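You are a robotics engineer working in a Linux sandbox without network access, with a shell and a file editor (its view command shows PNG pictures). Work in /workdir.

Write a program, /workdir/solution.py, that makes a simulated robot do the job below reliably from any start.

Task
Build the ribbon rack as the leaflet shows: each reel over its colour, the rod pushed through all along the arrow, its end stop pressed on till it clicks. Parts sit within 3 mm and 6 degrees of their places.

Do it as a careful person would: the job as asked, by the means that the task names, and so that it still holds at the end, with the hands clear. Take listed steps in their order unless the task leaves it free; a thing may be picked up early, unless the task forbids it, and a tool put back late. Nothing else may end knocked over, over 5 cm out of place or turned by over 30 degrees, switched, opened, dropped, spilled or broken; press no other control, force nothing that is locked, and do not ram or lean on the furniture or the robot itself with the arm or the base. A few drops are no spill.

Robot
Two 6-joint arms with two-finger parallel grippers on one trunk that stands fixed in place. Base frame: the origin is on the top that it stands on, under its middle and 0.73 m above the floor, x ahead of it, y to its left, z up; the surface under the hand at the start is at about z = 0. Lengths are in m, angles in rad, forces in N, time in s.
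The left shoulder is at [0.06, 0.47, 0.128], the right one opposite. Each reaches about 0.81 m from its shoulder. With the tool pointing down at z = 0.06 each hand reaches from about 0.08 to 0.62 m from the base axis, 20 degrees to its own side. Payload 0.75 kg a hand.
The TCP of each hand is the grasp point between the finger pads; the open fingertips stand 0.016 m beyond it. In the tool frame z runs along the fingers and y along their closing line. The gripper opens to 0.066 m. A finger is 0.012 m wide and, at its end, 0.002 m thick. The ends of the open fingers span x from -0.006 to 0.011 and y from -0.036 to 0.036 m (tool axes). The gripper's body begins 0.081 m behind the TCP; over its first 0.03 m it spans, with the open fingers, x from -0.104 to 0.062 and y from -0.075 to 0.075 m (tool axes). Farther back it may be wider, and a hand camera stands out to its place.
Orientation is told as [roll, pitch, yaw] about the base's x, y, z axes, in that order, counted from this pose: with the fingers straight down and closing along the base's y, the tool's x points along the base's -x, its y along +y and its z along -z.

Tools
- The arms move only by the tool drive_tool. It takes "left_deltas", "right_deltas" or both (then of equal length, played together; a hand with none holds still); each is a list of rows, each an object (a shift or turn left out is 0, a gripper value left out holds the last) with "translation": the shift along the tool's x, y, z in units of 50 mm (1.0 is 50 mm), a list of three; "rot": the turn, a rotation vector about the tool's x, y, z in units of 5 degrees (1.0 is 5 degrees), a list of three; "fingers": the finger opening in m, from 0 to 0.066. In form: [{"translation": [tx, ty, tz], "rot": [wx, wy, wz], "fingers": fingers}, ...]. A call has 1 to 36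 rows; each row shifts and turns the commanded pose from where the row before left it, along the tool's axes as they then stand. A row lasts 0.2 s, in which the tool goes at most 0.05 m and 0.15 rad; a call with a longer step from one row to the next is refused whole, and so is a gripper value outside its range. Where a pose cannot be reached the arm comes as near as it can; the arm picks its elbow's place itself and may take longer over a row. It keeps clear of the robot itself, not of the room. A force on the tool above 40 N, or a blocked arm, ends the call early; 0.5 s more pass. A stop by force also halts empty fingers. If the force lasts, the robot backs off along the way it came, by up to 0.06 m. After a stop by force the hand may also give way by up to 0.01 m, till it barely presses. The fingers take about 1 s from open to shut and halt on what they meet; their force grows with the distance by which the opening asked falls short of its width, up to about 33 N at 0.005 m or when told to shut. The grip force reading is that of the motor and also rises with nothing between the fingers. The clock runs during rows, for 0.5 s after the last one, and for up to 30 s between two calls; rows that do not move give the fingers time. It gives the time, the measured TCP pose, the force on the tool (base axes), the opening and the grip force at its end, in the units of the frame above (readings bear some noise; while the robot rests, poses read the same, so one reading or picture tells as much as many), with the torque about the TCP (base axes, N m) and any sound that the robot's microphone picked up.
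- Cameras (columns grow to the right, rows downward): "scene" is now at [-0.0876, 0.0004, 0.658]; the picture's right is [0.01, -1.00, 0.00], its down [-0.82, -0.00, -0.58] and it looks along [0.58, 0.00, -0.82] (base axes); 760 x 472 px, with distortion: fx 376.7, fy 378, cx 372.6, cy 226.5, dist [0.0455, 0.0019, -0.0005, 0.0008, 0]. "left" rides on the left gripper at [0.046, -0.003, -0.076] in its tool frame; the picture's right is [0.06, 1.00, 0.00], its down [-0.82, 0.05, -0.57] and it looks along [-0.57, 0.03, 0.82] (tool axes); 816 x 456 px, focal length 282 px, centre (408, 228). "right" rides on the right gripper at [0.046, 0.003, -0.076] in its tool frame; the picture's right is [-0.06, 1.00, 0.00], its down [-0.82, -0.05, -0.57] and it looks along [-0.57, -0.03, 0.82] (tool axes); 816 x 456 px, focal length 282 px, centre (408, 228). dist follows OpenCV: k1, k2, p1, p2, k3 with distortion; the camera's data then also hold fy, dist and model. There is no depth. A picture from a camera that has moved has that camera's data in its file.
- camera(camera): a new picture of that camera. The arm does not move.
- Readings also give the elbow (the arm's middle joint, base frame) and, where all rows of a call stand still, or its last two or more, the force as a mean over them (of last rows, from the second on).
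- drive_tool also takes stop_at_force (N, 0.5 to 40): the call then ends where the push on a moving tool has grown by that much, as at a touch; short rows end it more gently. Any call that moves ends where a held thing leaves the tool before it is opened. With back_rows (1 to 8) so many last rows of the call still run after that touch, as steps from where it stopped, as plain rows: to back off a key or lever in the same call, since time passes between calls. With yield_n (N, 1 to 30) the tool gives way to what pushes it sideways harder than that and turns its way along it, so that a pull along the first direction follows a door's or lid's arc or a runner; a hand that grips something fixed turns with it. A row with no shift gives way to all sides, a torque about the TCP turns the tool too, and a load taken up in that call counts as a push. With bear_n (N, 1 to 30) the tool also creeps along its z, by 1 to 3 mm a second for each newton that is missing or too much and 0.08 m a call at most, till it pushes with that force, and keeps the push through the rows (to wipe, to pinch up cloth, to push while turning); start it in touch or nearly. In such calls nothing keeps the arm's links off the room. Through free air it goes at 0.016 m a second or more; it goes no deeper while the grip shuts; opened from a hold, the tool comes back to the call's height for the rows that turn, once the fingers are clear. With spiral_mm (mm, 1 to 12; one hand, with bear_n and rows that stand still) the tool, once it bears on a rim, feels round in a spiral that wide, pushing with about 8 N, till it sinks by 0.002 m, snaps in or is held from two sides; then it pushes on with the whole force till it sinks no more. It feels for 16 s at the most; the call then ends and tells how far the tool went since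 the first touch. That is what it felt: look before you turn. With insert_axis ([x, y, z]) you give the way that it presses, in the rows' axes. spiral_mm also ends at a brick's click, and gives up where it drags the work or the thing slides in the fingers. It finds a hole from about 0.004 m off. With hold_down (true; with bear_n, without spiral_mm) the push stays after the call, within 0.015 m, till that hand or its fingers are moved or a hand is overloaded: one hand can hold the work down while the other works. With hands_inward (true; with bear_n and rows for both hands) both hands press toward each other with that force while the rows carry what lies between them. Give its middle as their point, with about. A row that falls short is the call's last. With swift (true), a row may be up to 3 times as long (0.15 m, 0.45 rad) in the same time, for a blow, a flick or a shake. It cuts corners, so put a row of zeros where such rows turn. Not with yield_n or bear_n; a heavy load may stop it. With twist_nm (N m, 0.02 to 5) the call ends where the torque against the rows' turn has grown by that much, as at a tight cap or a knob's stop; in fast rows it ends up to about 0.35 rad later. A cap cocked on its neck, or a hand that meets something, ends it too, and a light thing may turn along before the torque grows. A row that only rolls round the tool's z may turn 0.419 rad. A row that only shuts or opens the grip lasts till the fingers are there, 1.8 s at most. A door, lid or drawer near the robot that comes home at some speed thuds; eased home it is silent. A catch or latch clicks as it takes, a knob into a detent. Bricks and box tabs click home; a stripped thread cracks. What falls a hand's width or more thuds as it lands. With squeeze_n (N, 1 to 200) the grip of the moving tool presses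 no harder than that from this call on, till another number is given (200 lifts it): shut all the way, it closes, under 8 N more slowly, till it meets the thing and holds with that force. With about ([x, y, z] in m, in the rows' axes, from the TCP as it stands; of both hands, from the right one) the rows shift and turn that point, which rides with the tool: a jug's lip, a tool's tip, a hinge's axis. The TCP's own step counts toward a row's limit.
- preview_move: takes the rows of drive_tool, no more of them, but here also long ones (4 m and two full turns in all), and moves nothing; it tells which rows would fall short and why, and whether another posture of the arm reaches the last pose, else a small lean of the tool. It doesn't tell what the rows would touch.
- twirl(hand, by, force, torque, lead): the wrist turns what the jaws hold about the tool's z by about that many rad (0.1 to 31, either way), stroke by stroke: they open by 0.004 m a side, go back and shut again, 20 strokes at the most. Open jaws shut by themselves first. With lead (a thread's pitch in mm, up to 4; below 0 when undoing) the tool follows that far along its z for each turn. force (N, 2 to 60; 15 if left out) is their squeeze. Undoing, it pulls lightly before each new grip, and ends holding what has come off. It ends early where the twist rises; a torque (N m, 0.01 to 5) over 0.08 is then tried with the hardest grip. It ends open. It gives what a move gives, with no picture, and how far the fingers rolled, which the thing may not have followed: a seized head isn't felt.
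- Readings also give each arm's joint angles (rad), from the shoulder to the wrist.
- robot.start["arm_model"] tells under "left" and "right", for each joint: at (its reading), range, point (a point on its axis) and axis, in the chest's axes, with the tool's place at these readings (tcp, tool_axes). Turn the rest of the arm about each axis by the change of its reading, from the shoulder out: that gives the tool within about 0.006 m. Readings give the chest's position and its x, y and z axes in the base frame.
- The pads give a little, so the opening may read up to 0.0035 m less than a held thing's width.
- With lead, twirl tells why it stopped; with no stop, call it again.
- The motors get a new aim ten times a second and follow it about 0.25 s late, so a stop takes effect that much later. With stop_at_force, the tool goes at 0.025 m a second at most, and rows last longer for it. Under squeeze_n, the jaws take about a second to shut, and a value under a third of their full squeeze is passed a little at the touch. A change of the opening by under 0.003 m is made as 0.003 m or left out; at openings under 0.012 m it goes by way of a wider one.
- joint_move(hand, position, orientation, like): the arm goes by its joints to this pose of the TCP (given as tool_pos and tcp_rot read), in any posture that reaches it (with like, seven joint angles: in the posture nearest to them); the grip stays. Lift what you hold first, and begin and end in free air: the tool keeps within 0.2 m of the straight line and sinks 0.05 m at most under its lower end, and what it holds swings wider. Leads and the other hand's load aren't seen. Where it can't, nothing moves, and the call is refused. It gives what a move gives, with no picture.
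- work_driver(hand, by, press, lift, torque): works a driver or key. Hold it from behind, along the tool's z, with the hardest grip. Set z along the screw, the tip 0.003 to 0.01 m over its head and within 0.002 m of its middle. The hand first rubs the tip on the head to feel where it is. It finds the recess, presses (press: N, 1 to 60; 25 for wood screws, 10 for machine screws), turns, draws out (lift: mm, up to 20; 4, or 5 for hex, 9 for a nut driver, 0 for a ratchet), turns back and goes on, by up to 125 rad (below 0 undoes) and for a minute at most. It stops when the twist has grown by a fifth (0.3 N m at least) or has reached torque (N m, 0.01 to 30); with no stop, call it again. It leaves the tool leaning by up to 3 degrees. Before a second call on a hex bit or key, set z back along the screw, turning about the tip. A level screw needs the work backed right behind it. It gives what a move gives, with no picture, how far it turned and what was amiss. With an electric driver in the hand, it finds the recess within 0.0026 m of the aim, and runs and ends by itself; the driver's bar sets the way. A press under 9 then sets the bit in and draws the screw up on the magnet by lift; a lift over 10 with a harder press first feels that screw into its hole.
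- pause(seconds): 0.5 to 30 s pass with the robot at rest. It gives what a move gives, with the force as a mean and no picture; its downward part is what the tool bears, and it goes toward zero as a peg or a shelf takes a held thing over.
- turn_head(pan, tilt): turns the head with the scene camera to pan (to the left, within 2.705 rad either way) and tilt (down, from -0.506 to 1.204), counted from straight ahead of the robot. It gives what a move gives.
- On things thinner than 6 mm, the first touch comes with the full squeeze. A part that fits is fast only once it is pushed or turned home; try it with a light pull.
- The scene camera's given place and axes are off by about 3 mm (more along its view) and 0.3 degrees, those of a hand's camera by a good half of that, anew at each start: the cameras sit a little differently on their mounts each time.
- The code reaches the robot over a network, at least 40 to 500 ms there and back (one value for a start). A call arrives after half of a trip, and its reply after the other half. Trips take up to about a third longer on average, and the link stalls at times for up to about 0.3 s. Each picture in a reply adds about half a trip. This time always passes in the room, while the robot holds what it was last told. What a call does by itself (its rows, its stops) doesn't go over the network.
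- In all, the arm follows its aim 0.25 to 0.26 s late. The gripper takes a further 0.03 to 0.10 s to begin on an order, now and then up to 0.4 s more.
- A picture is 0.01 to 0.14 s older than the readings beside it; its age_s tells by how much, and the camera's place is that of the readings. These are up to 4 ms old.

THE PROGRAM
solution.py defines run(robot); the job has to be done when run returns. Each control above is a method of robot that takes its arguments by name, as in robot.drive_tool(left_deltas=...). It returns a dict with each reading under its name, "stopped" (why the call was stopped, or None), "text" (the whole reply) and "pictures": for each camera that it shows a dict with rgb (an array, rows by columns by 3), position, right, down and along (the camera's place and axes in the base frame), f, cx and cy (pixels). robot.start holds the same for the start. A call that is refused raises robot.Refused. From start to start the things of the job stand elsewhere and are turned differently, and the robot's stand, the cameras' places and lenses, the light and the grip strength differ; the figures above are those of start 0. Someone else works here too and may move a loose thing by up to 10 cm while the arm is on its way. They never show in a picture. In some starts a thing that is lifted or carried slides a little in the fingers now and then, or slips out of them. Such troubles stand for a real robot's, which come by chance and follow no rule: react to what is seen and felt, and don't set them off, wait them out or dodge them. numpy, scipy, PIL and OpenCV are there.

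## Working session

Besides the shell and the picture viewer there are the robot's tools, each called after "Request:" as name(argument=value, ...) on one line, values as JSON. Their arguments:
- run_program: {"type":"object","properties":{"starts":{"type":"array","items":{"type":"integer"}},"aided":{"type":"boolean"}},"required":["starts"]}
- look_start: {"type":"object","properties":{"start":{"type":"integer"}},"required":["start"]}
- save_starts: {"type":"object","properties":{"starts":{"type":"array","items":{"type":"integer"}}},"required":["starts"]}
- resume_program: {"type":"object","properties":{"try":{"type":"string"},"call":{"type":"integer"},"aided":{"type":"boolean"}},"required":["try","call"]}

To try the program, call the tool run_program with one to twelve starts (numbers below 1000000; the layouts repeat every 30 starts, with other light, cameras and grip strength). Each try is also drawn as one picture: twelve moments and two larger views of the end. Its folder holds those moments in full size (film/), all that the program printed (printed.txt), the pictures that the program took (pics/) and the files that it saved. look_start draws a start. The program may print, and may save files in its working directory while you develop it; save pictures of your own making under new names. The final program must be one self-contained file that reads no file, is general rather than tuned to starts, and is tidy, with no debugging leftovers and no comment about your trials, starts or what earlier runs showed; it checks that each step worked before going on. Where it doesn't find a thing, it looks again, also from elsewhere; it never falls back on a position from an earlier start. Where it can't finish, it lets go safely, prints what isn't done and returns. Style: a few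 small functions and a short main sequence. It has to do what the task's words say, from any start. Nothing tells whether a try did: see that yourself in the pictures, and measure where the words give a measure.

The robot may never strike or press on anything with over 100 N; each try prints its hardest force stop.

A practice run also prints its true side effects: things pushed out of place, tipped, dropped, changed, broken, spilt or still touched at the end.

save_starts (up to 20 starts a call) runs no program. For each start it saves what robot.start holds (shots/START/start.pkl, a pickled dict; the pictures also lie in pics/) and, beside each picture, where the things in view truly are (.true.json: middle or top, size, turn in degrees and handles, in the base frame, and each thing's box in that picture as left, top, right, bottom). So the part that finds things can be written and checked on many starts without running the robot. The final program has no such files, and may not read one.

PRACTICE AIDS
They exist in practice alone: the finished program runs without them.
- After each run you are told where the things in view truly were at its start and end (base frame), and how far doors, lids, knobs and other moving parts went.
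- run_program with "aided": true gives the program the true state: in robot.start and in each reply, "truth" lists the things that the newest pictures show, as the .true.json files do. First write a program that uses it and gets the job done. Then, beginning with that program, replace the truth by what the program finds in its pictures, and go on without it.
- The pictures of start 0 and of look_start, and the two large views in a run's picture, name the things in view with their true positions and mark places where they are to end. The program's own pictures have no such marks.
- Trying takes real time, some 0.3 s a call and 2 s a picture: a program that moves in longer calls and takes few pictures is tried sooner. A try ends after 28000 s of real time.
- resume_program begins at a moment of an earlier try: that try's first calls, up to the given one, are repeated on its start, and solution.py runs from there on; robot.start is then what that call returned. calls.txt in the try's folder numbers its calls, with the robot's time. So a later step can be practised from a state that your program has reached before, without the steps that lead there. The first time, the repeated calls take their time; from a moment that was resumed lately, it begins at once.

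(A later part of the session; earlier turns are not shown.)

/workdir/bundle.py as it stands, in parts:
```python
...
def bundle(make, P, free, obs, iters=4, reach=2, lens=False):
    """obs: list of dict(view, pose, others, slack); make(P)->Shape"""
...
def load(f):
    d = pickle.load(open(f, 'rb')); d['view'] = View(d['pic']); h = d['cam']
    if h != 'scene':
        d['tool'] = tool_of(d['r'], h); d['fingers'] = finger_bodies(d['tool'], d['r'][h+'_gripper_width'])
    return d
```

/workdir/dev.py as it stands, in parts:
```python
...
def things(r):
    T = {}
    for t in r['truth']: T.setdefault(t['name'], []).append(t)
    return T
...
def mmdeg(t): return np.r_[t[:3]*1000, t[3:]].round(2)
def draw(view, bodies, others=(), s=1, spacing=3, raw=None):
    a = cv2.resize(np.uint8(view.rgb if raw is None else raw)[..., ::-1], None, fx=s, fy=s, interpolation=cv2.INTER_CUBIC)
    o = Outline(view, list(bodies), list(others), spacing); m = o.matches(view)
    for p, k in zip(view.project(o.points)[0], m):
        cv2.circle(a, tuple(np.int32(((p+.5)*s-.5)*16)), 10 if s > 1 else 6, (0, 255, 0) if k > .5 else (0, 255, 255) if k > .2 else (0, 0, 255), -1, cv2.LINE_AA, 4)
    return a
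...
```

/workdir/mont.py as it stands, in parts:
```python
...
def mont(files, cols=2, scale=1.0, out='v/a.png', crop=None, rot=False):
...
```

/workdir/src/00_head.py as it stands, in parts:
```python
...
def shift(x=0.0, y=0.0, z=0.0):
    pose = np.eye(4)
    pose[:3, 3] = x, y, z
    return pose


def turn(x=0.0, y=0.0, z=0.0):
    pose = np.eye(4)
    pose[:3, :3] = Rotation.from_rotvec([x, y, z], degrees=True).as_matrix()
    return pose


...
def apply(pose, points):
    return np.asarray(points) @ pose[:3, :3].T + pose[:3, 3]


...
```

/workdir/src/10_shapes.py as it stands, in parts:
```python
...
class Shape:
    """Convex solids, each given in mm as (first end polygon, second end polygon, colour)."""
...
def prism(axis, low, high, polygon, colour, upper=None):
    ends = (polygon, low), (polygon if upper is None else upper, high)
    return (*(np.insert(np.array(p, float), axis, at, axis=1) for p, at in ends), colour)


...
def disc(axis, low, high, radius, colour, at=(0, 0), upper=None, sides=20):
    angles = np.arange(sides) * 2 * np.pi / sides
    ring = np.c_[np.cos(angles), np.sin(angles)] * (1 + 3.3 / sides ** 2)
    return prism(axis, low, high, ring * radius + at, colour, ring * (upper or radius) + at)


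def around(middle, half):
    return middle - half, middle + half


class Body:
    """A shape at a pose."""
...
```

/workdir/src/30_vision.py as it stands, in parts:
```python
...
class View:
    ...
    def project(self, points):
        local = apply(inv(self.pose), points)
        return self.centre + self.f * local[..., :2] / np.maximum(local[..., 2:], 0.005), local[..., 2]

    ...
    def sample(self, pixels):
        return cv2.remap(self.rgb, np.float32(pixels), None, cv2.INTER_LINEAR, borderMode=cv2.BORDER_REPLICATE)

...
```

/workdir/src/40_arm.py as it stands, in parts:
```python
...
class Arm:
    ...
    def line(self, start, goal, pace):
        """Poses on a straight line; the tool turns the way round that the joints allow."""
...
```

```bash
cd /workdir; cat src/30_vision.py src/40_arm.py; cat dev.py bundle.py t4.py mont.py; nproc; free -g
```

```text
# ---------------------------------------------------------------- fitting outlines to pictures

def tone(rgb):
    """Log brightness and log chroma: their steps do not depend on exposure or colour cast."""
    r, g, b = np.moveaxis(np.log(rgb + 10.0), -1, 0)
    return np.stack([(r + g + b) * 0.15, r - g, (r + g) * 0.4 - b * 0.8], -1)


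class View:
    """A picture without lens distortion, and the pose of its camera."""

    def __init__(self, picture):
        rgb, self.f = picture['rgb'], picture['f']
        self.centre = np.array([picture['cx'], picture['cy']]) - 0.5
        if 'dist' in picture:
            lens, plain = (np.array([[self.f, 0, self.centre[0]], [0, fy, self.centre[1]], [0, 0, 1]])
                           for fy in (picture['fy'], self.f))
            rgb = cv2.undistort(rgb, lens, np.array(picture['dist']), None, plain)
        self.rgb = cv2.GaussianBlur(np.float32(rgb), (0, 0), 0.7)
        self.size = np.array(rgb.shape[1::-1])
        self.pose = shift(*picture['position'])
        axes = np.c_[picture['right'], picture['down'], picture['along']]
        self.pose[:3, :3] = Rotation.from_matrix(axes).as_matrix()
        self.slopes = None

    def project(self, points):
        local = apply(inv(self.pose), points)
        return self.centre + self.f * local[..., :2] / np.maximum(local[..., 2:], 0.005), local[..., 2]

    def rays(self, pixels):
        return np.c_[(pixels - self.centre) / self.f, np.ones(len(pixels))] @ self.pose[:3, :3].T

    def on_level(self, pixels, height):
        rays, eye = self.rays(pixels), self.pose[:3, 3]
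        return eye + rays * ((height - eye[2]) / np.minimum(rays[:, 2:], -1e-3))

    def sample(self, pixels):
        return cv2.remap(self.rgb, np.float32(pixels), None, cv2.INTER_LINEAR, borderMode=cv2.BORDER_REPLICATE)

    def cast(self, bodies, pixels):
        """Depth, body index, solid index and colour that the models give at these pixels."""
        rays, count = self.rays(pixels), len(pixels)
        depth, body, solid = np.full(count, np.inf), np.full(count, -1), np.zeros(count, int)
        colour = np.tile(np.array(TABLE, float), (count, 1))
        for index, b in enumerate(bodies):
            d, s = b.shape.cast(apply(inv(b.pose), self.pose[:3, 3]), rays @ b.pose[:3, :3])
            hit = d < depth
            depth[hit], body[hit], solid[hit], colour[hit] = d[hit], index, s[hit], b.shape.colours[s[hit]]
        return depth, body, solid, colour


class Outline:
    """Points on the visible outlines of some bodies, with the step in tone that each should show."""

    def __init__(self, view, bodies, others, spacing):
        ends, owners = [], []
        for index, b in enumerate(bodies):
            e, s = b.shape.silhouette(apply(inv(b.pose), view.pose[:3, 3]))
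            ends.append(apply(b.pose, e))
            owners.append(np.c_[np.full(len(s), index), s])
        ends, owners = np.vstack(ends), np.vstack(owners)
        pixels, depth = view.project(ends)
        depth = np.maximum(depth, 0.02)
        run = pixels[:, 1] - pixels[:, 0]
        length = np.minimum(norm(run, axis=1), 2000) + 1e-6
        total = np.cumsum(length)
        along = np.arange(spacing / 2, total[-1], spacing)
        edge = np.searchsorted(total, along)
        part = 1 - (total[edge] - along) / length[edge]
        part = part * depth[edge, 0] / (part * depth[edge, 0] + (1 - part) * depth[edge, 1])
        points = ends[edge, 0] + part[:, None] * (ends[edge, 1] - ends[edge, 0])
        pixels, depth = view.project(points)
        keep = (depth > 0.02) & (pixels > 3).all(1) & (pixels < view.size - 4).all(1)
        points, pixels, depth, edge = points[keep], pixels[keep], depth[keep], edge[keep]
        run = view.project(points + 1e-3 * (ends[edge, 1] - ends[edge, 0]))[0] - pixels
        normals = np.c_[run[:, 1], -run[:, 0]] / (norm(run, axis=1, keepdims=True) + 1e-12)
        sides = [view.cast(bodies + others, pixels + side * normals) for side in (-1.0, 1.0)]
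        own = [(body == owners[edge, 0]) & (solid == owners[edge, 1]) for _, body, solid, _ in sides]
        behind = np.where(own[0], sides[1][0], sides[0][0]) > depth - 2 * MM
        steps = tone(sides[1][3]) - tone(sides[0][3])
        keep = (own[0] != own[1]) & behind & (norm(steps, axis=1) > 0.1)
        self.points, self.normals, self.steps = points[keep], normals[keep], steps[keep]
        self.owners = owners[edge][keep]

    def responses(self, view, reach):
        """How well each place along each point's normal looks like its edge."""
        offsets = np.arange(-reach - 2, reach + 3)
        across = view.project(self.points)[0][:, None] + offsets[:, None] * self.normals[:, None]
        tangents = (self.normals[:, ::-1] * (1.3, -1.3))[:, None]
        rgb = sum(view.sample(across + k * tangents) for k in (-1, 0, 1)) / 3
        tones = tone(rgb)
        step = tones[:, 4:] - tones[:, :-4]
        size, wanted = norm(step, axis=2) + 1e-6, norm(self.steps, axis=1, keepdims=True)
        likeness = np.maximum((step * self.steps[:, None]).sum(2) / size / wanted, 0)
        strength = np.minimum(size / np.minimum(0.5 * wanted, 0.3), 1) * likeness ** 1.5
        slope = norm(rgb[:, 3:-1] - rgb[:, 1:-3], axis=2)
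        before, here, after = slope[:, :-2], slope[:, 1:-1], slope[:, 2:]
        peak = (here >= before) & (here > after)
        fraction = 0.5 * (before - after) / np.minimum(before - 2 * here + after, -1e-6)
        return offsets[3:-3] + np.clip(fraction, -0.5, 0.5), strength[:, 1:-1] * peak

    def matches(self, view, within=1.3):
        """For each point, from 0 to 1, how clearly its edge lies where the model has it."""
        if not len(self.points):
            return np.zeros(0)
        offsets, strength = self.responses(view, 4)
        return (strength * (abs(offsets) < within)).max(1)


def pixel_rates(view, points, pivot):
    """Motion of the points' pixels for each unit of a twist about the pivot."""
    rates = []
    for axis, unit in enumerate([1e-5] * 3 + [0.01] * 3):
        motion = pivot @ from_twist(np.eye(6)[axis] * unit) @ inv(pivot)
        rates.append((view.project(apply(motion, points))[0] - view.project(points)[0]) / unit)
    return np.stack(rates, -1)


def move_bodies(bodies, pivot, twist):
    motion = pivot @ from_twist(twist) @ inv(pivot)
    for b in bodies:
        b.pose = motion @ b.pose
    return motion


def refine(view, bodies, others, pivot, slack, reaches, twist=None, spacing=4):
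    """Moves the bodies as one onto their edges in the picture; returns the twist about the pivot."""
    twist = np.zeros(6) if twist is None else twist
    prior = 1 / np.square(slack)
    for reach in reaches:
        outline = Outline(view, bodies, others, spacing)
        if len(outline.points) < 8:
            break
        offsets, strength = outline.responses(view, int(2 * reach) + 2)
        rates = np.einsum('ni,nij->nj', outline.normals, pixel_rates(view, outline.points, pivot @ from_twist(twist)))
        step, rows = np.zeros(6), np.arange(len(rates))
        for width in np.geomspace(reach, max(reach / 3, 0.6), 5):
            miss = offsets - (rates @ step)[:, None]
            weight = strength ** 2 / (1 + (miss / width) ** 2) ** 2
            best = weight.argmax(1)
            weighted = rates.T * weight[rows, best] / (0.5 + width ** 2)
            step = np.linalg.solve(weighted @ rates + np.diag(prior), weighted @ offsets[rows, best] - prior * twist)
        move_bodies(bodies, pivot @ from_twist(twist), step)
        twist = to_twist(from_twist(twist) @ from_twist(step))
    return twist


def coarse_scores(view, outline, pivot, twists):
    """How well the outline lies on the picture's edges after each of many twists."""
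    if view.slopes is None:
        tones = np.float32(tone(cv2.GaussianBlur(view.rgb, (0, 0), 1.6)))
        view.slopes = [cv2.Sobel(tones, cv2.CV_32F, dx, 1 - dx, scale=0.125) for dx in (1, 0)]
    local = apply(inv(pivot), outline.points)
    turned = np.einsum('kij,nj->kni', Rotation.from_rotvec(twists[:, 3:], degrees=True).as_matrix(), local)
    pixels = np.float32(view.project(apply(pivot, turned + twists[:, None, :3]))[0])
    slope = sum(cv2.remap(s, pixels, None, cv2.INTER_LINEAR) * np.float32(n)[:, None]
                for s, n in zip(view.slopes, outline.normals.T))
    wanted = norm(outline.steps, axis=1)
    along = np.einsum('kni,ni->kn', slope, np.float32(outline.steps / wanted[:, None]))
    likeness = np.maximum(along, 0) / (np.sqrt(np.einsum('kni,kni->kn', slope, slope)) + 1e-6)
    return (np.clip(along / np.minimum(0.12 * wanted, 0.07), 0, 1) * likeness ** 2).mean(1)


def agreement(view, bodies, others):
    """Share of the bodies' outline that the picture bears out, and the number of points that it rests on."""
    matches = Outline(view, bodies, others, 3).matches(view)
    return (matches.mean() if len(matches) > 7 else 0.0), len(matches)


def fit(view, bodies, others, pivot, slack, wide=True):
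    """Fits the bodies within about twice the slack (three shifts, three turns about the pivot)."""
    slack, poses, seeds = np.array(slack, float), [b.pose for b in bodies], [np.zeros(6)]
    if wide:
        seeds += likely_twists(view, bodies, others, pivot, slack)
    results = []
    for seed in seeds:
        move_bodies(bodies, pivot, seed)
        twist = refine(view, bodies, others, pivot, slack, (5, 3, 1.5), seed)
        share, count = agreement(view, bodies, others)
        results.append((share * (1 - 0.01 * np.sum(np.square(twist / slack))), share, count, twist))
        for b, pose in zip(bodies, poses):
            b.pose = pose
    _, share, count, twist = max(results, key=lambda result: result[0])
    move_bodies(bodies, pivot, twist)
    return share, count, twist


def likely_twists(view, bodies, others, pivot, slack, wanted=3):
    """Starting points for a fit, from a random search that narrows round its best finds."""
    outline, random = Outline(view, bodies, others, 4), np.random.default_rng(0)
    if len(outline.points) < 8:
        return []
    pick = random.permutation(len(outline.points))[:160]
    outline.points, outline.normals, outline.steps = outline.points[pick], outline.normals[pick], outline.steps[pick]
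    twists = random.normal(size=(3000, 6)) * slack
    for spread in (0.3, 0.15, 0.08, 0):
        scores = coarse_scores(view, outline, pivot, twists) - 0.002 * np.square(twists / slack).sum(1)
        best = twists[np.argsort(-scores)[:40]]
        twists = np.vstack([best, np.repeat(best, 25, 0) + random.normal(size=(1000, 6)) * slack * spread])
    rates, found = pixel_rates(view, outline.points, pivot), []
    for twist in best:
        if all(norm(rates @ (twist - other), axis=1).mean() > 5 for other in found):
            found.append(twist)
    return found[:wanted]


# ---------------------------------------------------------------- the arms

DOWN = turn(y=180)
JOINT_LIMITS = np.array([(-170, 170), (-88, 78), (14, 163), (-170, 170), (12, 123), (-171, 171)])
JOINT_SETS = [np.flatnonzero([n >> k & 1 for k in range(6)]) for n in range(1, 64)]


class Trouble(Exception):
    """A step did not work out."""


class Arm:
    """One arm: its kinematics, the pose last commanded (aim) and what it knows of its joints' friction."""

    def __init__(self, robot, side, state):
        self.robot, self.side, self.state = robot, side, state
        model = robot.start['arm_model'][side]
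        points = np.array([model['point'][i] for i in (1, 3, 5)] + [model['tcp']])
        self.shoulder = points[0] + robot.start['chest position']
        self.links = norm(np.diff(points, axis=0), axis=1)
        self.sign = 1 if side == 'left' else -1
        self.aim = self.reading
        self.play = np.array([0.4, 1.2, 1.0, 0.4, 0.55, 0.4])
        self.lag = {1: -self.play / 2, -1: self.play / 2}
        self.way = np.ones(6)

    @property
    def reading(self):
        pose = shift(*self.state[self.side + '_tool_pos'])
        pose[:3, :3] = Rotation.from_euler('xyz', self.state[self.side + '_tcp_rot']).as_matrix()
        return pose @ DOWN

    @property
    def joints(self):
        angles = np.degrees(np.delete(self.state[self.side + '_joint angles'], 2))
        return angles * [-self.sign, 1, 1, -self.sign, 1, -self.sign] + [0, 11.3, -11.3, 0, 0, 0]

    @property
    def opening(self):
        return self.state[self.side + '_gripper_width']

    def forward(self, q):
        upper, fore, hand = self.links
        return (shift(*self.shoulder) @ turn(z=q[0]) @ turn(y=q[1]) @ shift(z=upper) @ turn(y=q[2]) @ shift(z=fore)
                @ turn(z=q[3]) @ turn(y=q[4]) @ turn(z=q[5]) @ shift(z=hand))

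    def inverse(self, pose):
        upper, fore, hand = self.links
        x, y, z = wrist = pose[:3, 3] - hand * pose[:3, 2] - self.shoulder
        elbow = np.arccos(np.clip((wrist @ wrist - upper ** 2 - fore ** 2) / (2 * upper * fore), -1, 1))
        lean = np.arctan2(np.hypot(x, y), z) - np.arctan2(fore * np.sin(elbow), upper + fore * np.cos(elbow))
        q = np.degrees([np.arctan2(y, x), lean, elbow])
        rest = inv(turn(z=q[0]) @ turn(y=q[1] + q[2])) @ pose
        return np.r_[q, Rotation.from_matrix(rest[:3, :3]).as_euler('ZYZ', degrees=True)]

    def room(self, pose):
        """Degrees left to the nearest end of a joint; below zero the pose is out of reach."""
        q = self.inverse(pose)
        return min((q - JOINT_LIMITS[:, 0]).min(), (JOINT_LIMITS[:, 1] - q).min())

    def rows(self, poses):
        steps = [between(a, b) for a, b in zip([self.aim] + poses, poses)]
        return [{'translation': (s[:3] / 0.05).tolist(), 'rot': (s[3:] / 5).tolist()} for s in steps]

    def play_out(self, poses, **options):
        """Commands these poses, one a row."""
        before = self.joints
        for first in range(0, len(poses), 36):
            part = poses[first:first + 36]
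            reply = self.robot.drive_tool(**{self.side + '_deltas': self.rows(part)}, **options)
            self.state.update(reply)
            self.aim = part[-1]
            if reply['stopped'] or 'out of reach' in reply['text']:
                self.aim = self.reading
                raise Trouble(f"the {self.side} arm was stopped: {reply['stopped'] or 'out of reach'}")
        self.note_lag(before)

    def note_lag(self, before):
        moved, lag = self.joints - before, self.joints - self.inverse(self.aim)
        for j in np.flatnonzero(abs(moved) > 0.1):
            way = int(np.sign(moved[j]))
            if way != self.way[j] and abs(moved[j]) < 1:
                self.play[j] = np.clip(way * (self.lag[-way][j] - lag[j]), 0.15, 2)
            self.way[j], self.lag[way][j], self.lag[-way][j] = way, lag[j], lag[j] + way * self.play[j]

    def line(self, start, goal, pace):
        """Poses on a straight line; the tool turns the way round that the joints allow."""
        first, last = self.inverse(start), self.inverse(goal)
        swing = max(norm(between(start, goal)[3:]), abs(last[5] - first[5]) + abs(last[0] - first[0]))
        count = int(max(norm(goal[:3, 3] - start[:3, 3]) / pace, swing / 6)) + 1
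        poses = []
        for part in np.arange(1, count + 1) / count:
            pose = self.forward(first + part * (last - first))
            pose[:3, 3] = start[:3, 3] + part * (goal[:3, 3] - start[:3, 3])
            poses.append(pose)
        return poses

    def command(self, *goals, pace=0.03):
        poses = [self.aim]
        for goal in goals:
            if self.room(goal) < -6:
                raise Trouble(f'the {self.side} arm cannot reach {goal[:3, 3].round(3)}')
            poses += self.line(poses[-1], goal, pace)
        self.play_out(poses[1:])

    def step_joints(self, step):
        """Turns single joints by small angles, taking up the play that friction gives them."""
        aim, now = self.inverse(self.aim), self.joints
        for j in np.flatnonzero(step):
            aim[j] = now[j] + step[j] - self.lag[int(np.sign(step[j]))][j]
        self.command(self.forward(aim), pace=0.012)
        for j in np.flatnonzero((step != 0) & (abs(self.joints - now) <= 0.1)):
            self.lag[int(np.sign(step[j]))][j] = self.joints[j] - aim[j]

    def rates(self, about):
        q = self.joints
        here = self.forward(q) @ about
        return np.array([between(here, self.forward(q + 0.01 * unit) @ about) for unit in np.eye(6)]).T / 0.01

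    def settle(self, goal, about, within, tries=14):
        """Brings the reading to the goal with as few joints as will do; the misses count in a frame on the tool."""
        for attempt in range(tries + 1):
            miss = between(self.reading @ about, goal @ about) / within
            if abs(miss).max() < 1 or attempt == tries:
                return attempt, abs(miss).max() < 1
            rates, choices = self.rates(about) / np.array(within)[:, None], []
            for joints in JOINT_SETS:
                used = rates[:, joints]
                step = np.zeros(6)
                step[joints] = np.linalg.solve(used.T @ used + 0.1 * np.eye(len(joints)), used.T @ miss)
                scatter = np.where(step * self.way < 0, 0.05 + 0.1 * self.play, 0.05) * (step != 0)
                choices.append((np.sum(np.square(miss - rates @ step)) + np.sum(np.square(rates * scatter)), step))
            self.step_joints(min(choices, key=lambda choice: choice[0])[1])

    def grip(self, opening, **options):
        self.state.update(self.robot.drive_tool(**{self.side + '_deltas': [{'fingers': opening}]}, **options))
import glob, pickle, time, json, sys
for _f in sorted(glob.glob('/workdir/src/*.py')):
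    exec(compile(open(_f).read(), _f, 'exec'), globals())
np.set_printoptions(precision=3, suppress=True, linewidth=170)
from mont import mont
def things(r):
    T = {}
    for t in r['truth']: T.setdefault(t['name'], []).append(t)
    return T
def flat(t): return shift(*t['centre'][:2]) @ turn(z=t['yaw'])
def tool_of(r, h):
    P = shift(*r[h+'_tool_pos']); P[:3,:3] = Rotation.from_euler('xyz', r[h+'_tcp_rot']).as_matrix() @ np.diag([-1.,1,-1]); return P
def mmdeg(t): return np.r_[t[:3]*1000, t[3:]].round(2)
def draw(view, bodies, others=(), s=1, spacing=3, raw=None):
    a = cv2.resize(np.uint8(view.rgb if raw is None else raw)[..., ::-1], None, fx=s, fy=s, interpolation=cv2.INTER_CUBIC)
    o = Outline(view, list(bodies), list(others), spacing); m = o.matches(view)
    for p, k in zip(view.project(o.points)[0], m):
        cv2.circle(a, tuple(np.int32(((p+.5)*s-.5)*16)), 10 if s > 1 else 6, (0, 255, 0) if k > .5 else (0, 255, 255) if k > .2 else (0, 0, 255), -1, cv2.LINE_AA, 4)
    return a
def snap(robot, state, cam, name):
    c = robot.camera(camera=cam)
    pickle.dump({'pic': c['pictures'][cam], 'truth': c.get('truth'), 'r': {k: v for k, v in state.items() if k not in ('pictures',)}, 'cam': cam}, open('%s.pkl' % name, 'wb'))
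    return c
def P(xyz, yaw=0, pitch=0, roll=0): return shift(*xyz) @ turn(z=yaw) @ turn(y=pitch) @ turn(x=roll) @ DOWN
from dev import *
def bundle(make, P, free, obs, iters=4, reach=2, lens=False):
    """obs: list of dict(view, pose, others, slack); make(P)->Shape"""
    P = dict(P)
    for it in range(iters):
        S = make(P); dS = [make({**P, k: P[k]+0.01}).ends - S.ends for k in free]
        nf = len(free) + (4 if lens else 0)
        H = np.eye(nf)*1e-2; g = np.zeros(nf); info = []
        for o in obs:
            v = o['view']; b = Body('x', S, o['pose'])
            refine(v, [b], o['others'], b.pose, o.get('slack', [.02]*3+[10]*3), (reach, 1.5)); o['pose'] = b.pose
            ol = Outline(v, [b], o['others'], 2)
            off, st = ol.responses(v, 2*reach+2)
            w = st**2/(1+(off/(reach*.6))**2)**2; k = w.argmax(1); r = np.arange(len(k)); w = w[r, k]; e = off[r, k]
            L = apply(inv(b.pose), ol.points); J = np.zeros((len(L), nf))
            idx = np.zeros(len(L), int); par = np.zeros(len(L))
            for s in np.unique(ol.owners[:, 1]):
                m = ol.owners[:, 1] == s; E = np.where(S.owners == s)[0]; a = S.ends[E, 0]; d = S.ends[E, 1]-a
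                t = np.clip(((L[m][:, None]-a)*d).sum(2)/((d*d).sum(1)+1e-18), 0, 1)
                j = norm(L[m][:, None]-a-t[..., None]*d, axis=2).argmin(1); idx[m] = E[j]; par[m] = t[np.arange(len(j)), j]
            px = v.project(ol.points)[0]
            for i, d in enumerate(dS):
                J[:, i] = ((v.project(apply(b.pose, L+d[idx, 0]*(1-par[:, None])+d[idx, 1]*par[:, None]))[0]-px)*ol.normals).sum(1)/0.01
            if lens:
                c = px-v.centre; J[:, -4] = (c/v.f*ol.normals).sum(1); J[:, -3] = (c*(c*c).sum(1)[:, None]/v.f**2*ol.normals).sum(1)*0.01; J[:, -2:] = ol.normals
            A = np.einsum('ni,nij->nj', ol.normals, pixel_rates(v, ol.points, b.pose))
            AA = np.linalg.inv((A.T*w)@A+np.diag(1/np.square(o.get('slack', [.02]*3+[10]*3)))); AJ = (A.T*w)@J
            H += (J.T*w)@J-AJ.T@AA@AJ; g += (J.T*w)@e-AJ.T@AA@((A.T*w)@e)
            info.append(round(float(ol.matches(v).mean()), 2))
        d = np.linalg.solve(H, g)
        for k, x in zip(free, d): P[k] += x
    print(info)
    sd = np.sqrt(np.diag(np.linalg.inv(H)))
    print(', '.join('%s=%.2f(%.2f)' % (k, P[k], s) for k, s in zip(free, sd)))
    if lens: print('lens df, k1*100, dcx, dcy', d[-4:], sd[-4:])
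    return P
def load(f):
    d = pickle.load(open(f, 'rb')); d['view'] = View(d['pic']); h = d['cam']
    if h != 'scene':
        d['tool'] = tool_of(d['r'], h); d['fingers'] = finger_bodies(d['tool'], d['r'][h+'_gripper_width'])
    return d
from bundle import *
def make(P):
    g = type('g', (), P); top = g.top
    s = [box((-140, 140), (-g.W, g.W), (g.bot, top), WALNUT)]
    s += [box(around(i*g.pitch, g.sw), around(g.sy, g.sl), (top-1, top+.02), HOLLOW) for i in np.arange(6)-2.5]
    s += [box(around(0, g.gl), around(g.gy, g.gw), (top-1, top+.02), HOLLOW)]
    for i, c in enumerate(RIBBONS.values()):
        for side in (-1, 1):
            s.append(box(around((2-i)*g.pitch, g.cl), around(g.sy+side*g.cy, g.cw), (top, top+g.ch), c))
    for side in (-1, 1):
        at = (side*g.px, g.py)
        s += [disc(2, top, top+g.colh, g.colr, BRASS, at, sides=12), disc(2, top, top+g.pegh, g.pegr, BRASS, at, sides=8), disc(2, top+g.pegh, top+g.tiph, g.pegr, BRASS, at, upper=g.tipr, sides=8)]
    s += [box((126, g.a0), around(g.sy, g.aw), (top-1, top+.02), WHITE), prism(2, top-1, top+.02, [(g.a1, g.sy-g.ah), (g.a1, g.sy+g.ah), (g.a2, g.sy)], WHITE)]
    return Shape(s)
P = dict(top=18, W=58, bot=0, pitch=40, sw=6.5, sy=18, sl=23.5, gl=102, gy=-48, gw=2, cl=12, cy=19, cw=2, ch=5, px=115, py=-28, colh=4, colr=7, pegh=20, pegr=3, tiph=24, tipr=1.5, a0=139, aw=5, a1=126, ah=12, a2=110)
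obs = []
for f in sorted(glob.glob('runs/006_start25/s0*.pkl'))+sorted(glob.glob('runs/005_start13/s00[0-5].pkl')):
    d = load(f); b = Body('base', make(P), flat(things(d)['rack base'][0])); t = time.time()
    sh, n, tw = fit(d['view'], [b], d['fingers'], d['tool'], [.006]*3+[3]*3)
    print(f[-8:], round(sh, 2), n, mmdeg(tw), round(time.time()-t, 2))
    obs.append(dict(view=d['view'], pose=b.pose, others=d['fingers'], sh=sh))
mont([draw(o['view'], [Body('', make(P), o['pose'])], o['others'])[:300] for o in obs[:18]], 3, 0.7)
obs = [o for o in obs if o['sh'] > .4]
P = bundle(make, P, [k for k in P if k != 'top'], obs, 5)
bundle(make, P, [k for k in P if k != 'top'], obs, 1, lens=True)
import sys, cv2, pickle, numpy as np
def load(f):
    if f.endswith('.pkl'):
        d = pickle.load(open(f,'rb')); a = d['pic']['rgb'][..., ::-1]; cam = d.get('cam')
    else:
        a = cv2.imread(f); cam = 'scene' if 'scene' in f else 'h'
    return a
def mont(files, cols=2, scale=1.0, out='v/a.png', crop=None, rot=False):
    ims = []
    for f in files:
        a = load(f) if isinstance(f, str) else f
        if crop: a = a[crop[1]:crop[3], crop[0]:crop[2]]
        if rot: a = cv2.rotate(a, cv2.ROTATE_180)
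        a = cv2.resize(a, None, fx=scale, fy=scale, interpolation=cv2.INTER_CUBIC if scale > 1 else cv2.INTER_AREA)
        if isinstance(f, str): cv2.putText(a, f.split('/')[-1][:-4], (3, 14), 0, 0.5, (0, 255, 255), 1)
        ims.append(a)
    H = max(a.shape[0] for a in ims); W = max(a.shape[1] for a in ims)
    R = -(-len(ims)//cols)
    m = np.zeros((R*H, cols*W, 3), np.uint8)
    for i, a in enumerate(ims):
        m[i//cols*H:i//cols*H+a.shape[0], i%cols*W:i%cols*W+a.shape[1]] = a
    cv2.imwrite(out, m)
if __name__ == '__main__':
    import argparse
    p = argparse.ArgumentParser(); p.add_argument('files', nargs='+'); p.add_argument('-c', type=int, default=2); p.add_argument('-s', type=float, default=1); p.add_argument('-o', default='v/a.png'); p.add_argument('-k', type=int, nargs=4); p.add_argument('-r', action='store_true')
    a = p.parse_args(); mont(a.files, a.c, a.s, a.o, a.k, a.r)
2
               total        used        free      shared  buff/cache   available
Mem:               3           0           3           0           0           3
Swap:              0           0           0
```

```bash
cd /workdir; python mont.py runs/011_start25/div0*.pkl runs/011_start25/scene.pkl -c 2 -s 0.95; python - <<'E'
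from bundle import *
d=load('runs/011_start25/div00.pkl')
for t in d['truth']: print(t)
print(d['r']['text'] if 'text' in d['r'] else d['r'])
E
```

```text
{'name': 'rack base', 'centre': [0.383, -0.038, 0.021], 'size': [0.28, 0.116, 0.042], 'yaw': -105.0, 'tilt': 0, 'foot_top_z': [0.0, 0.042]}
{'name': 'divider', 'centre': [0.207, 0.35, 0.037], 'size': [0.012, 0.046, 0.061], 'yaw': -118.0, 'tilt': 0, 'foot_top_z': [0.006, 0.067]}
{'name': 'divider', 'centre': [0.186, 0.311, 0.037], 'size': [0.012, 0.046, 0.061], 'yaw': -118.0, 'tilt': 0, 'foot_top_z': [0.006, 0.067]}
{'name': 'divider', 'centre': [0.166, 0.272, 0.037], 'size': [0.012, 0.046, 0.061], 'yaw': -118.0, 'tilt': 0, 'foot_top_z': [0.006, 0.067]}
{'name': 'divider', 'centre': [0.145, 0.233, 0.037], 'size': [0.012, 0.046, 0.061], 'yaw': -118.0, 'tilt': 0, 'foot_top_z': [0.006, 0.067]}
{'name': 'divider', 'centre': [0.124, 0.195, 0.037], 'size': [0.012, 0.046, 0.061], 'yaw': -118.0, 'tilt': 0, 'foot_top_z': [0.006, 0.067]}
{'name': 'divider', 'centre': [0.104, 0.156, 0.037], 'size': [0.012, 0.046, 0.061], 'yaw': -118.0, 'tilt': 0, 'foot_top_z': [0.006, 0.067]}
{'name': 'red ribbon reel', 'centre': [0.33, 0.229, 0.034], 'size': [0.058, 0.058, 0.024], 'yaw': 2.0, 'tilt': 90, 'foot_top_z': [0.005, 0.063]}
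{'name': 'yellow ribbon reel', 'centre': [0.325, 0.394, 0.034], 'size': [0.058, 0.058, 0.024], 'yaw': 2.0, 'tilt': 90, 'foot_top_z': [0.005, 0.063]}
{'name': 'green ribbon reel', 'centre': [0.332, 0.174, 0.034], 'size': [0.058, 0.058, 0.024], 'yaw': 2.0, 'tilt': 90, 'foot_top_z': [0.005, 0.063]}
{'name': 'blue ribbon reel', 'centre': [0.328, 0.284, 0.034], 'size': [0.058, 0.058, 0.024], 'yaw': 2.0, 'tilt': 90, 'foot_top_z': [0.005, 0.063]}
{'name': 'purple ribbon reel', 'centre': [0.327, 0.339, 0.034], 'size': [0.058, 0.058, 0.024], 'yaw': 2.0, 'tilt': 90, 'foot_top_z': [0.005, 0.063]}
{'name': 'reel rod', 'centre': [0.258, -0.401, 0.025], 'size': [0.022, 0.022, 0.251], 'yaw': -1.0, 'tilt': 90, 'foot_top_z': [0.012, 0.038]}
{'name': 'guide bar', 'centre': [0.458, -0.476, 0.005], 'size': [0.25, 0.014, 0.01], 'yaw': 26.0, 'tilt': 0, 'foot_top_z': [0.0, 0.01]}
{'name': 'brass inch scale', 'centre': [0.231, -0.007, 0.019], 'size': [0.203, 0.003, 0.03], 'yaw': -64.0, 'tilt': 0, 'foot_top_z': [0.004, 0.034]}
{'name': 'black end stop', 'centre': [0.309, -0.4, 0.016], 'size': [0.022, 0.022, 0.022], 'yaw': 179.0, 'tilt': 90, 'foot_top_z': [0.004, 0.028]}
time: 7.8
left_tool_pos: [0.1682, 0.2363, 0.1529]
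left_tcp_rot: [0.012, 0.017, -0.489]
left_contact_force: [2.9, -5.7, 2.1]
left_mean force: [3.29, -6.21, 2.05]
left_torque: [0.18, 0.15, 0.0]
left_gripper_width: 0.0659
left_finger_force: 0.1
left_joint angles: [1.136, -0.286, 0.0, 2.128, 0.002, 1.321, 0.648]
left_elbow: [0.048, 0.4951, 0.4329]
right_tool_pos: [0.3004, -0.2993, 0.2144]
right_tcp_rot: [-0.012, 0.019, 0.005]
right_contact_force: [4.4, 4.2, 3.1]
right_mean force: [5.88, 4.56, 2.76]
right_torque: [-0.14, 0.15, 0.02]
right_gripper_width: 0.0659
right_finger_force: 0.1
right_joint angles: [0.616, -0.195, 0.0, 1.833, 0.002, 1.527, 0.611]
right_elbow: [0.0601, -0.4697, 0.4339]
chest position: [0.0, -0.0002, 0.1279]
chest axes: [[1.0, 0.0, 0.0], [0.0, 1.0, 0.0], [0.0, 0.0, 1.0]]
head pan, tilt: [0.072, 1.162]
```

View /workdir/v/a.png

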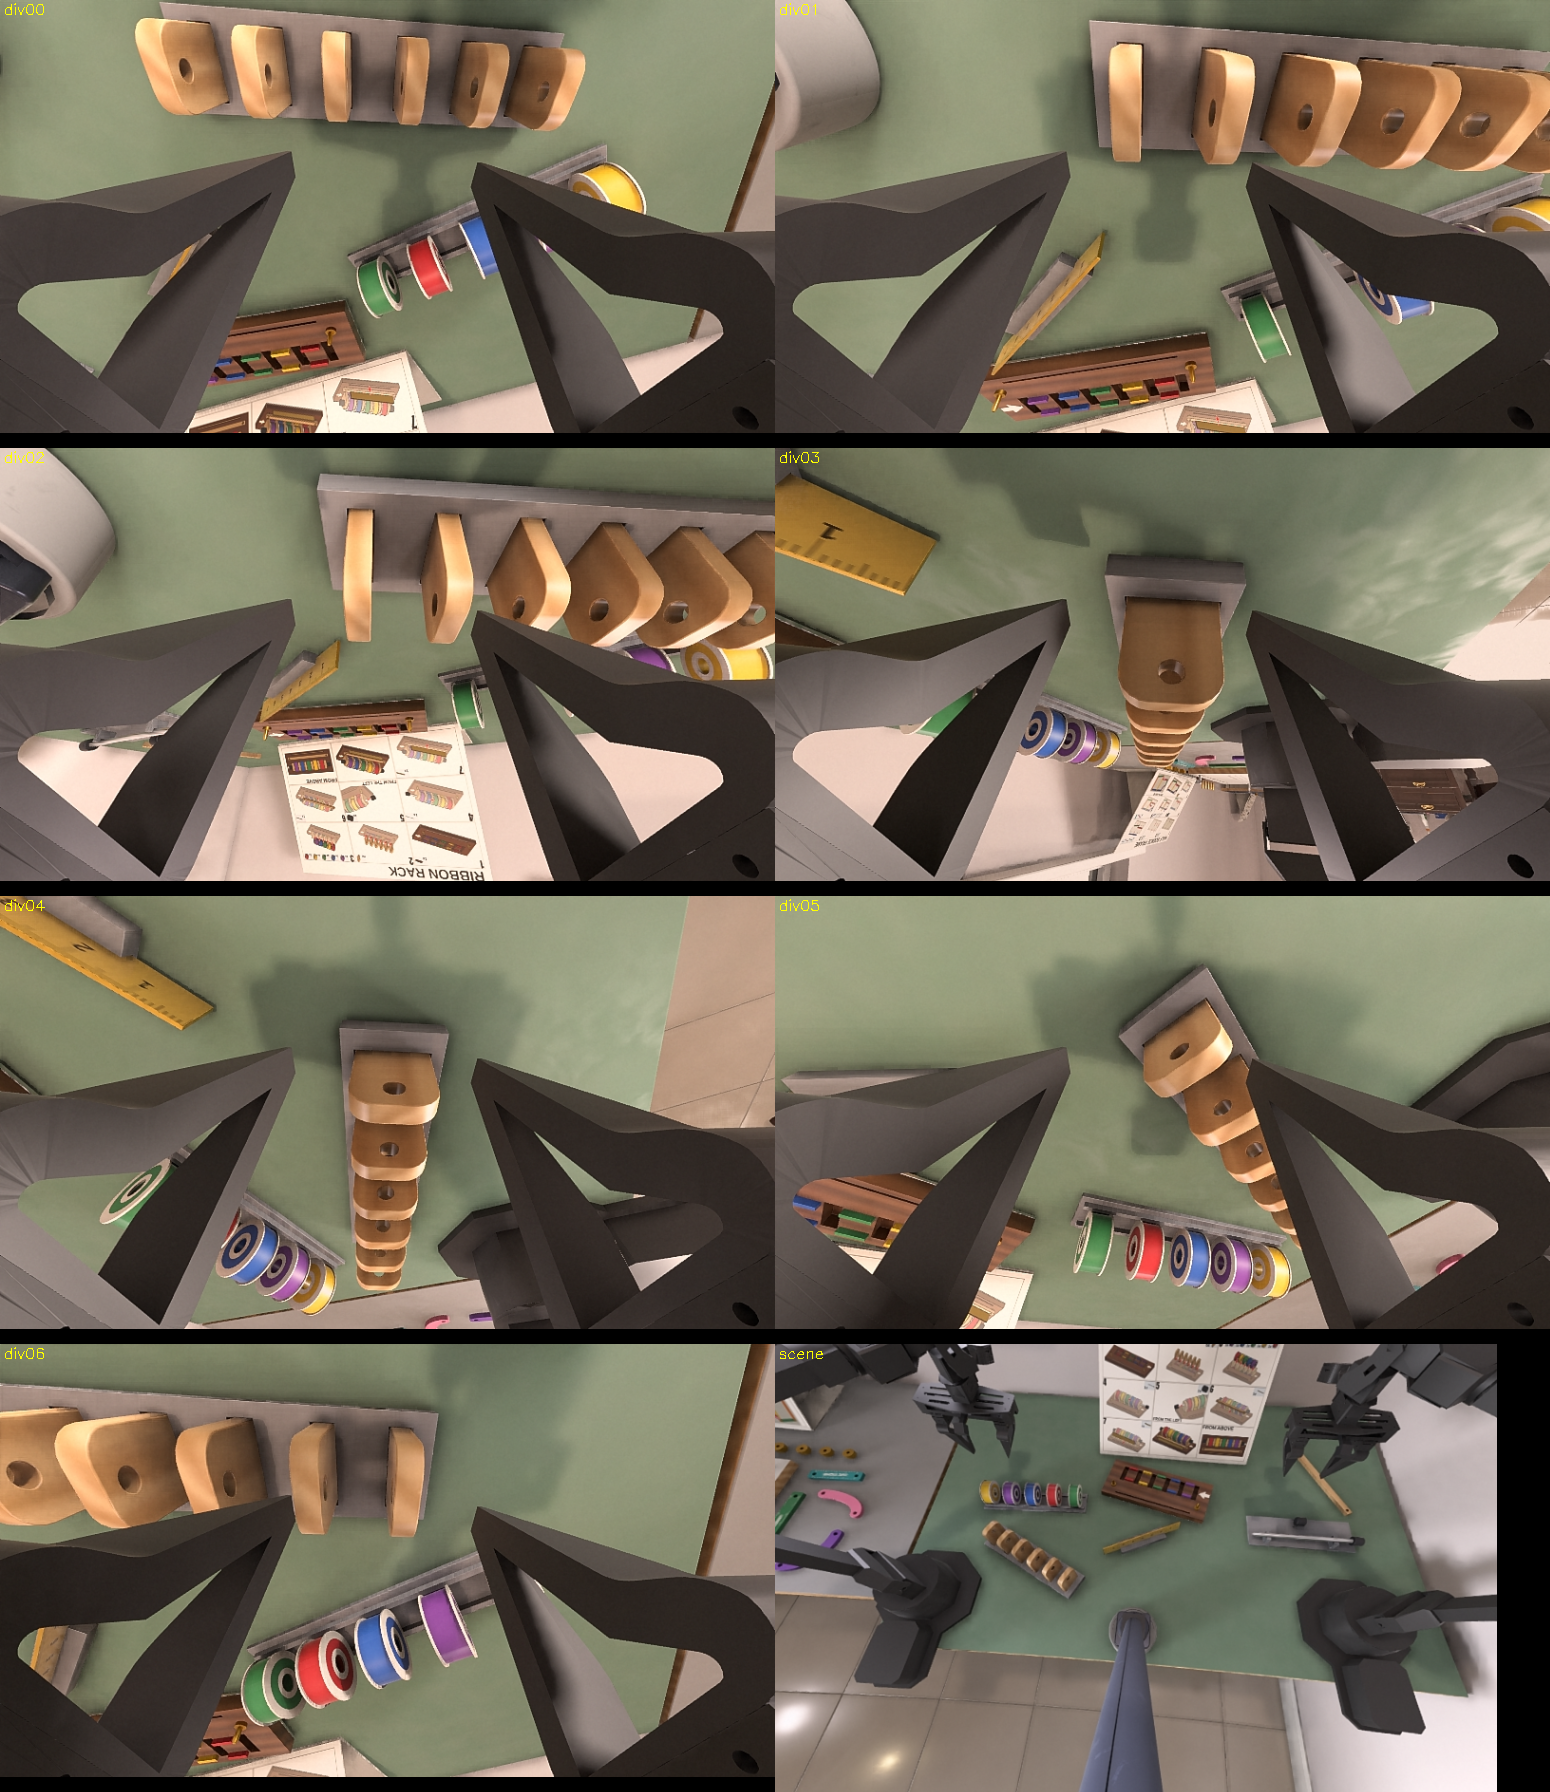

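```bash
cd /workdir; cat > t7.py <<'E'
from bundle import *
def outline(hw, h, r, n=4):
    a = np.linspace(0, np.pi/2, n+1)
    return [(-hw, 0), (hw, 0)] + [(hw-r+r*np.cos(t), h-r+r*np.sin(t)) for t in a] + [(-hw+r-r*np.sin(t), h-r+r*np.cos(t)) for t in a]
def make(P):
    g = type('g', (), P)
    s = [box(around(0, g.L), around(0, g.W), (0, g.H), GREY)]
    for i in np.arange(6)-2.5:
        x = i*44
        s.append(prism(0, x-g.t, x+g.t, np.array(outline(g.hw, g.top-g.H, g.r))+(0, g.H), BEECH))
        s.append(disc(0, x-g.t-0.02, x+g.t+.02, g.hr, (90,65,45), (0, g.hz)))
    return Shape(s)
P = dict(L=128, W=33, H=14, t=6, hw=23, top=67, r=12, hr=6, hz=48)
obs = []
for f in sorted(glob.glob('runs/011_start25/div*.pkl')):
    d = load(f); T = things(d)['divider']
    c = np.array([0.1553, 0.2528]); b = Body('h', make(P), shift(*c)@turn(z=-118)); t = time.time()
    sh, n, tw = fit(d['view'], [b], d['fingers'], d['tool'], [.006]*3+[3]*3)
    print(f[-8:], round(sh, 2), n, mmdeg(tw), round(time.time()-t, 2))
    obs.append(dict(view=d['view'], pose=b.pose, others=d['fingers'], sh=sh))
P = bundle(make, P, [k for k in P if k != 'top'], obs, 6, reach=4)
P = bundle(make, P, [k for k in P if k != 'top'], obs, 3)
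mont([draw(o['view'], [Body('', make(P), o['pose'])], o['others'])[:330] for o in obs], 2, 1)
E
python t7.py
```

```text
iv00.pkl 0.52 812 [  2.79 -10.86  -3.53   2.97   0.11   0.07] 0.83
iv01.pkl 0.39 718 [  7.2  -11.69  -3.46   2.7   -1.39  -0.47] 0.88
iv02.pkl 0.41 635 [ 9.43 -9.85 -5.81  2.26  2.06 -0.52] 0.57
iv03.pkl 0.57 293 [10.67  6.7  -1.09 -1.21  2.13  0.47] 0.68
iv04.pkl 0.53 406 [10.53  4.21 -3.11 -0.86  2.73 -0.33] 0.66
iv05.pkl 0.49 299 [13.06 -3.14 -5.78  1.89  3.03 -0.09] 0.71
iv06.pkl 0.46 550 [ 1.37 -9.24 -2.59  2.5  -1.15 -0.25] 0.9
[0.63, 0.52, 0.53, 0.59, 0.66, 0.56, 0.6]
L=130.30(0.08), W=32.27(0.04), H=12.56(0.12), t=5.91(0.03), hw=22.99(0.03), r=13.38(0.17), hr=5.49(0.11), hz=52.91(0.18)
[0.63, 0.53, 0.53, 0.59, 0.67, 0.57, 0.61]
L=130.33(0.09), W=32.27(0.04), H=12.39(0.13), t=5.86(0.03), hw=22.99(0.03), r=13.51(0.17), hr=5.67(0.09), hz=52.83(0.18)
```

View /workdir/v/a.png

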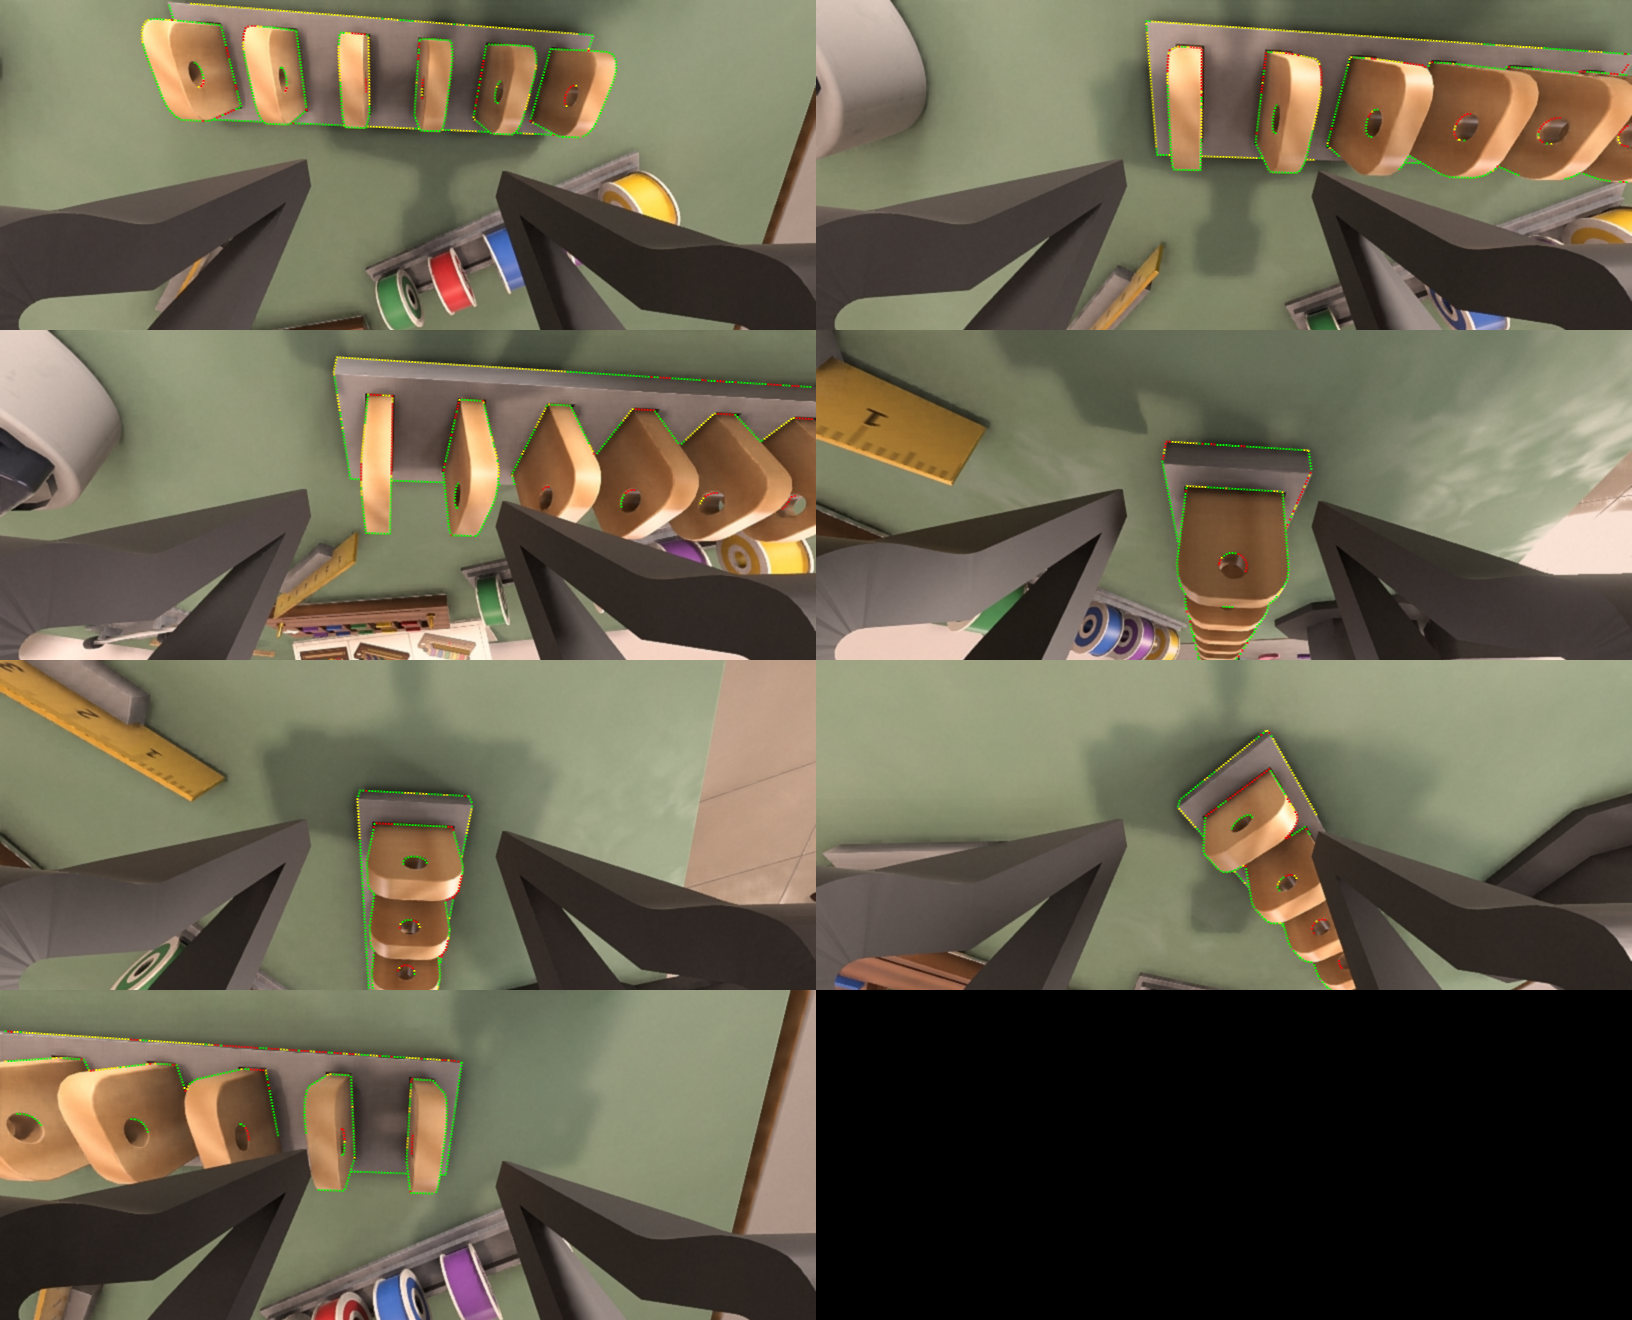

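```bash
cd /workdir; cat >> t7.py <<'E'
pickle.dump([(o['pose']) for o in obs], open('v/divposes.pkl','wb'))
# rectify the faces
ims=[]
for oi, di, side in [(3,5,1),(1,2,1),(1,1,1),(6,3,-1),(6,4,-1),(2,2,1),(2,1,1),(0,5,-1)]:
    o=obs[oi]; x=(di-2.5)*44+side*6
    Y,Z=np.meshgrid(np.arange(-28,28,1/7), np.arange(72,5,-1/7))
    pts=apply(o['pose'], np.stack([np.full_like(Y,x),Y,Z],-1)*MM)
    a=np.uint8(np.clip(o['view'].sample(o['view'].project(pts)[0])*1.3,0,255))[...,::-1].copy()
    for z in range(10,71,5): cv2.line(a,(0,int((72-z)*7)),(12 if z%10 else 30,int((72-z)*7)),(0,255,255)); cv2.circle(a,(196,int((72-z)*7)),1,(0,255,255))
    for y in range(-25,26,5): cv2.circle(a,(196+y*7,int((72-50)*7)),1,(0,255,255))
    ims.append(a)
mont(ims,4,1)
E
python t7.py >/dev/null
```

```text
(no output)
```

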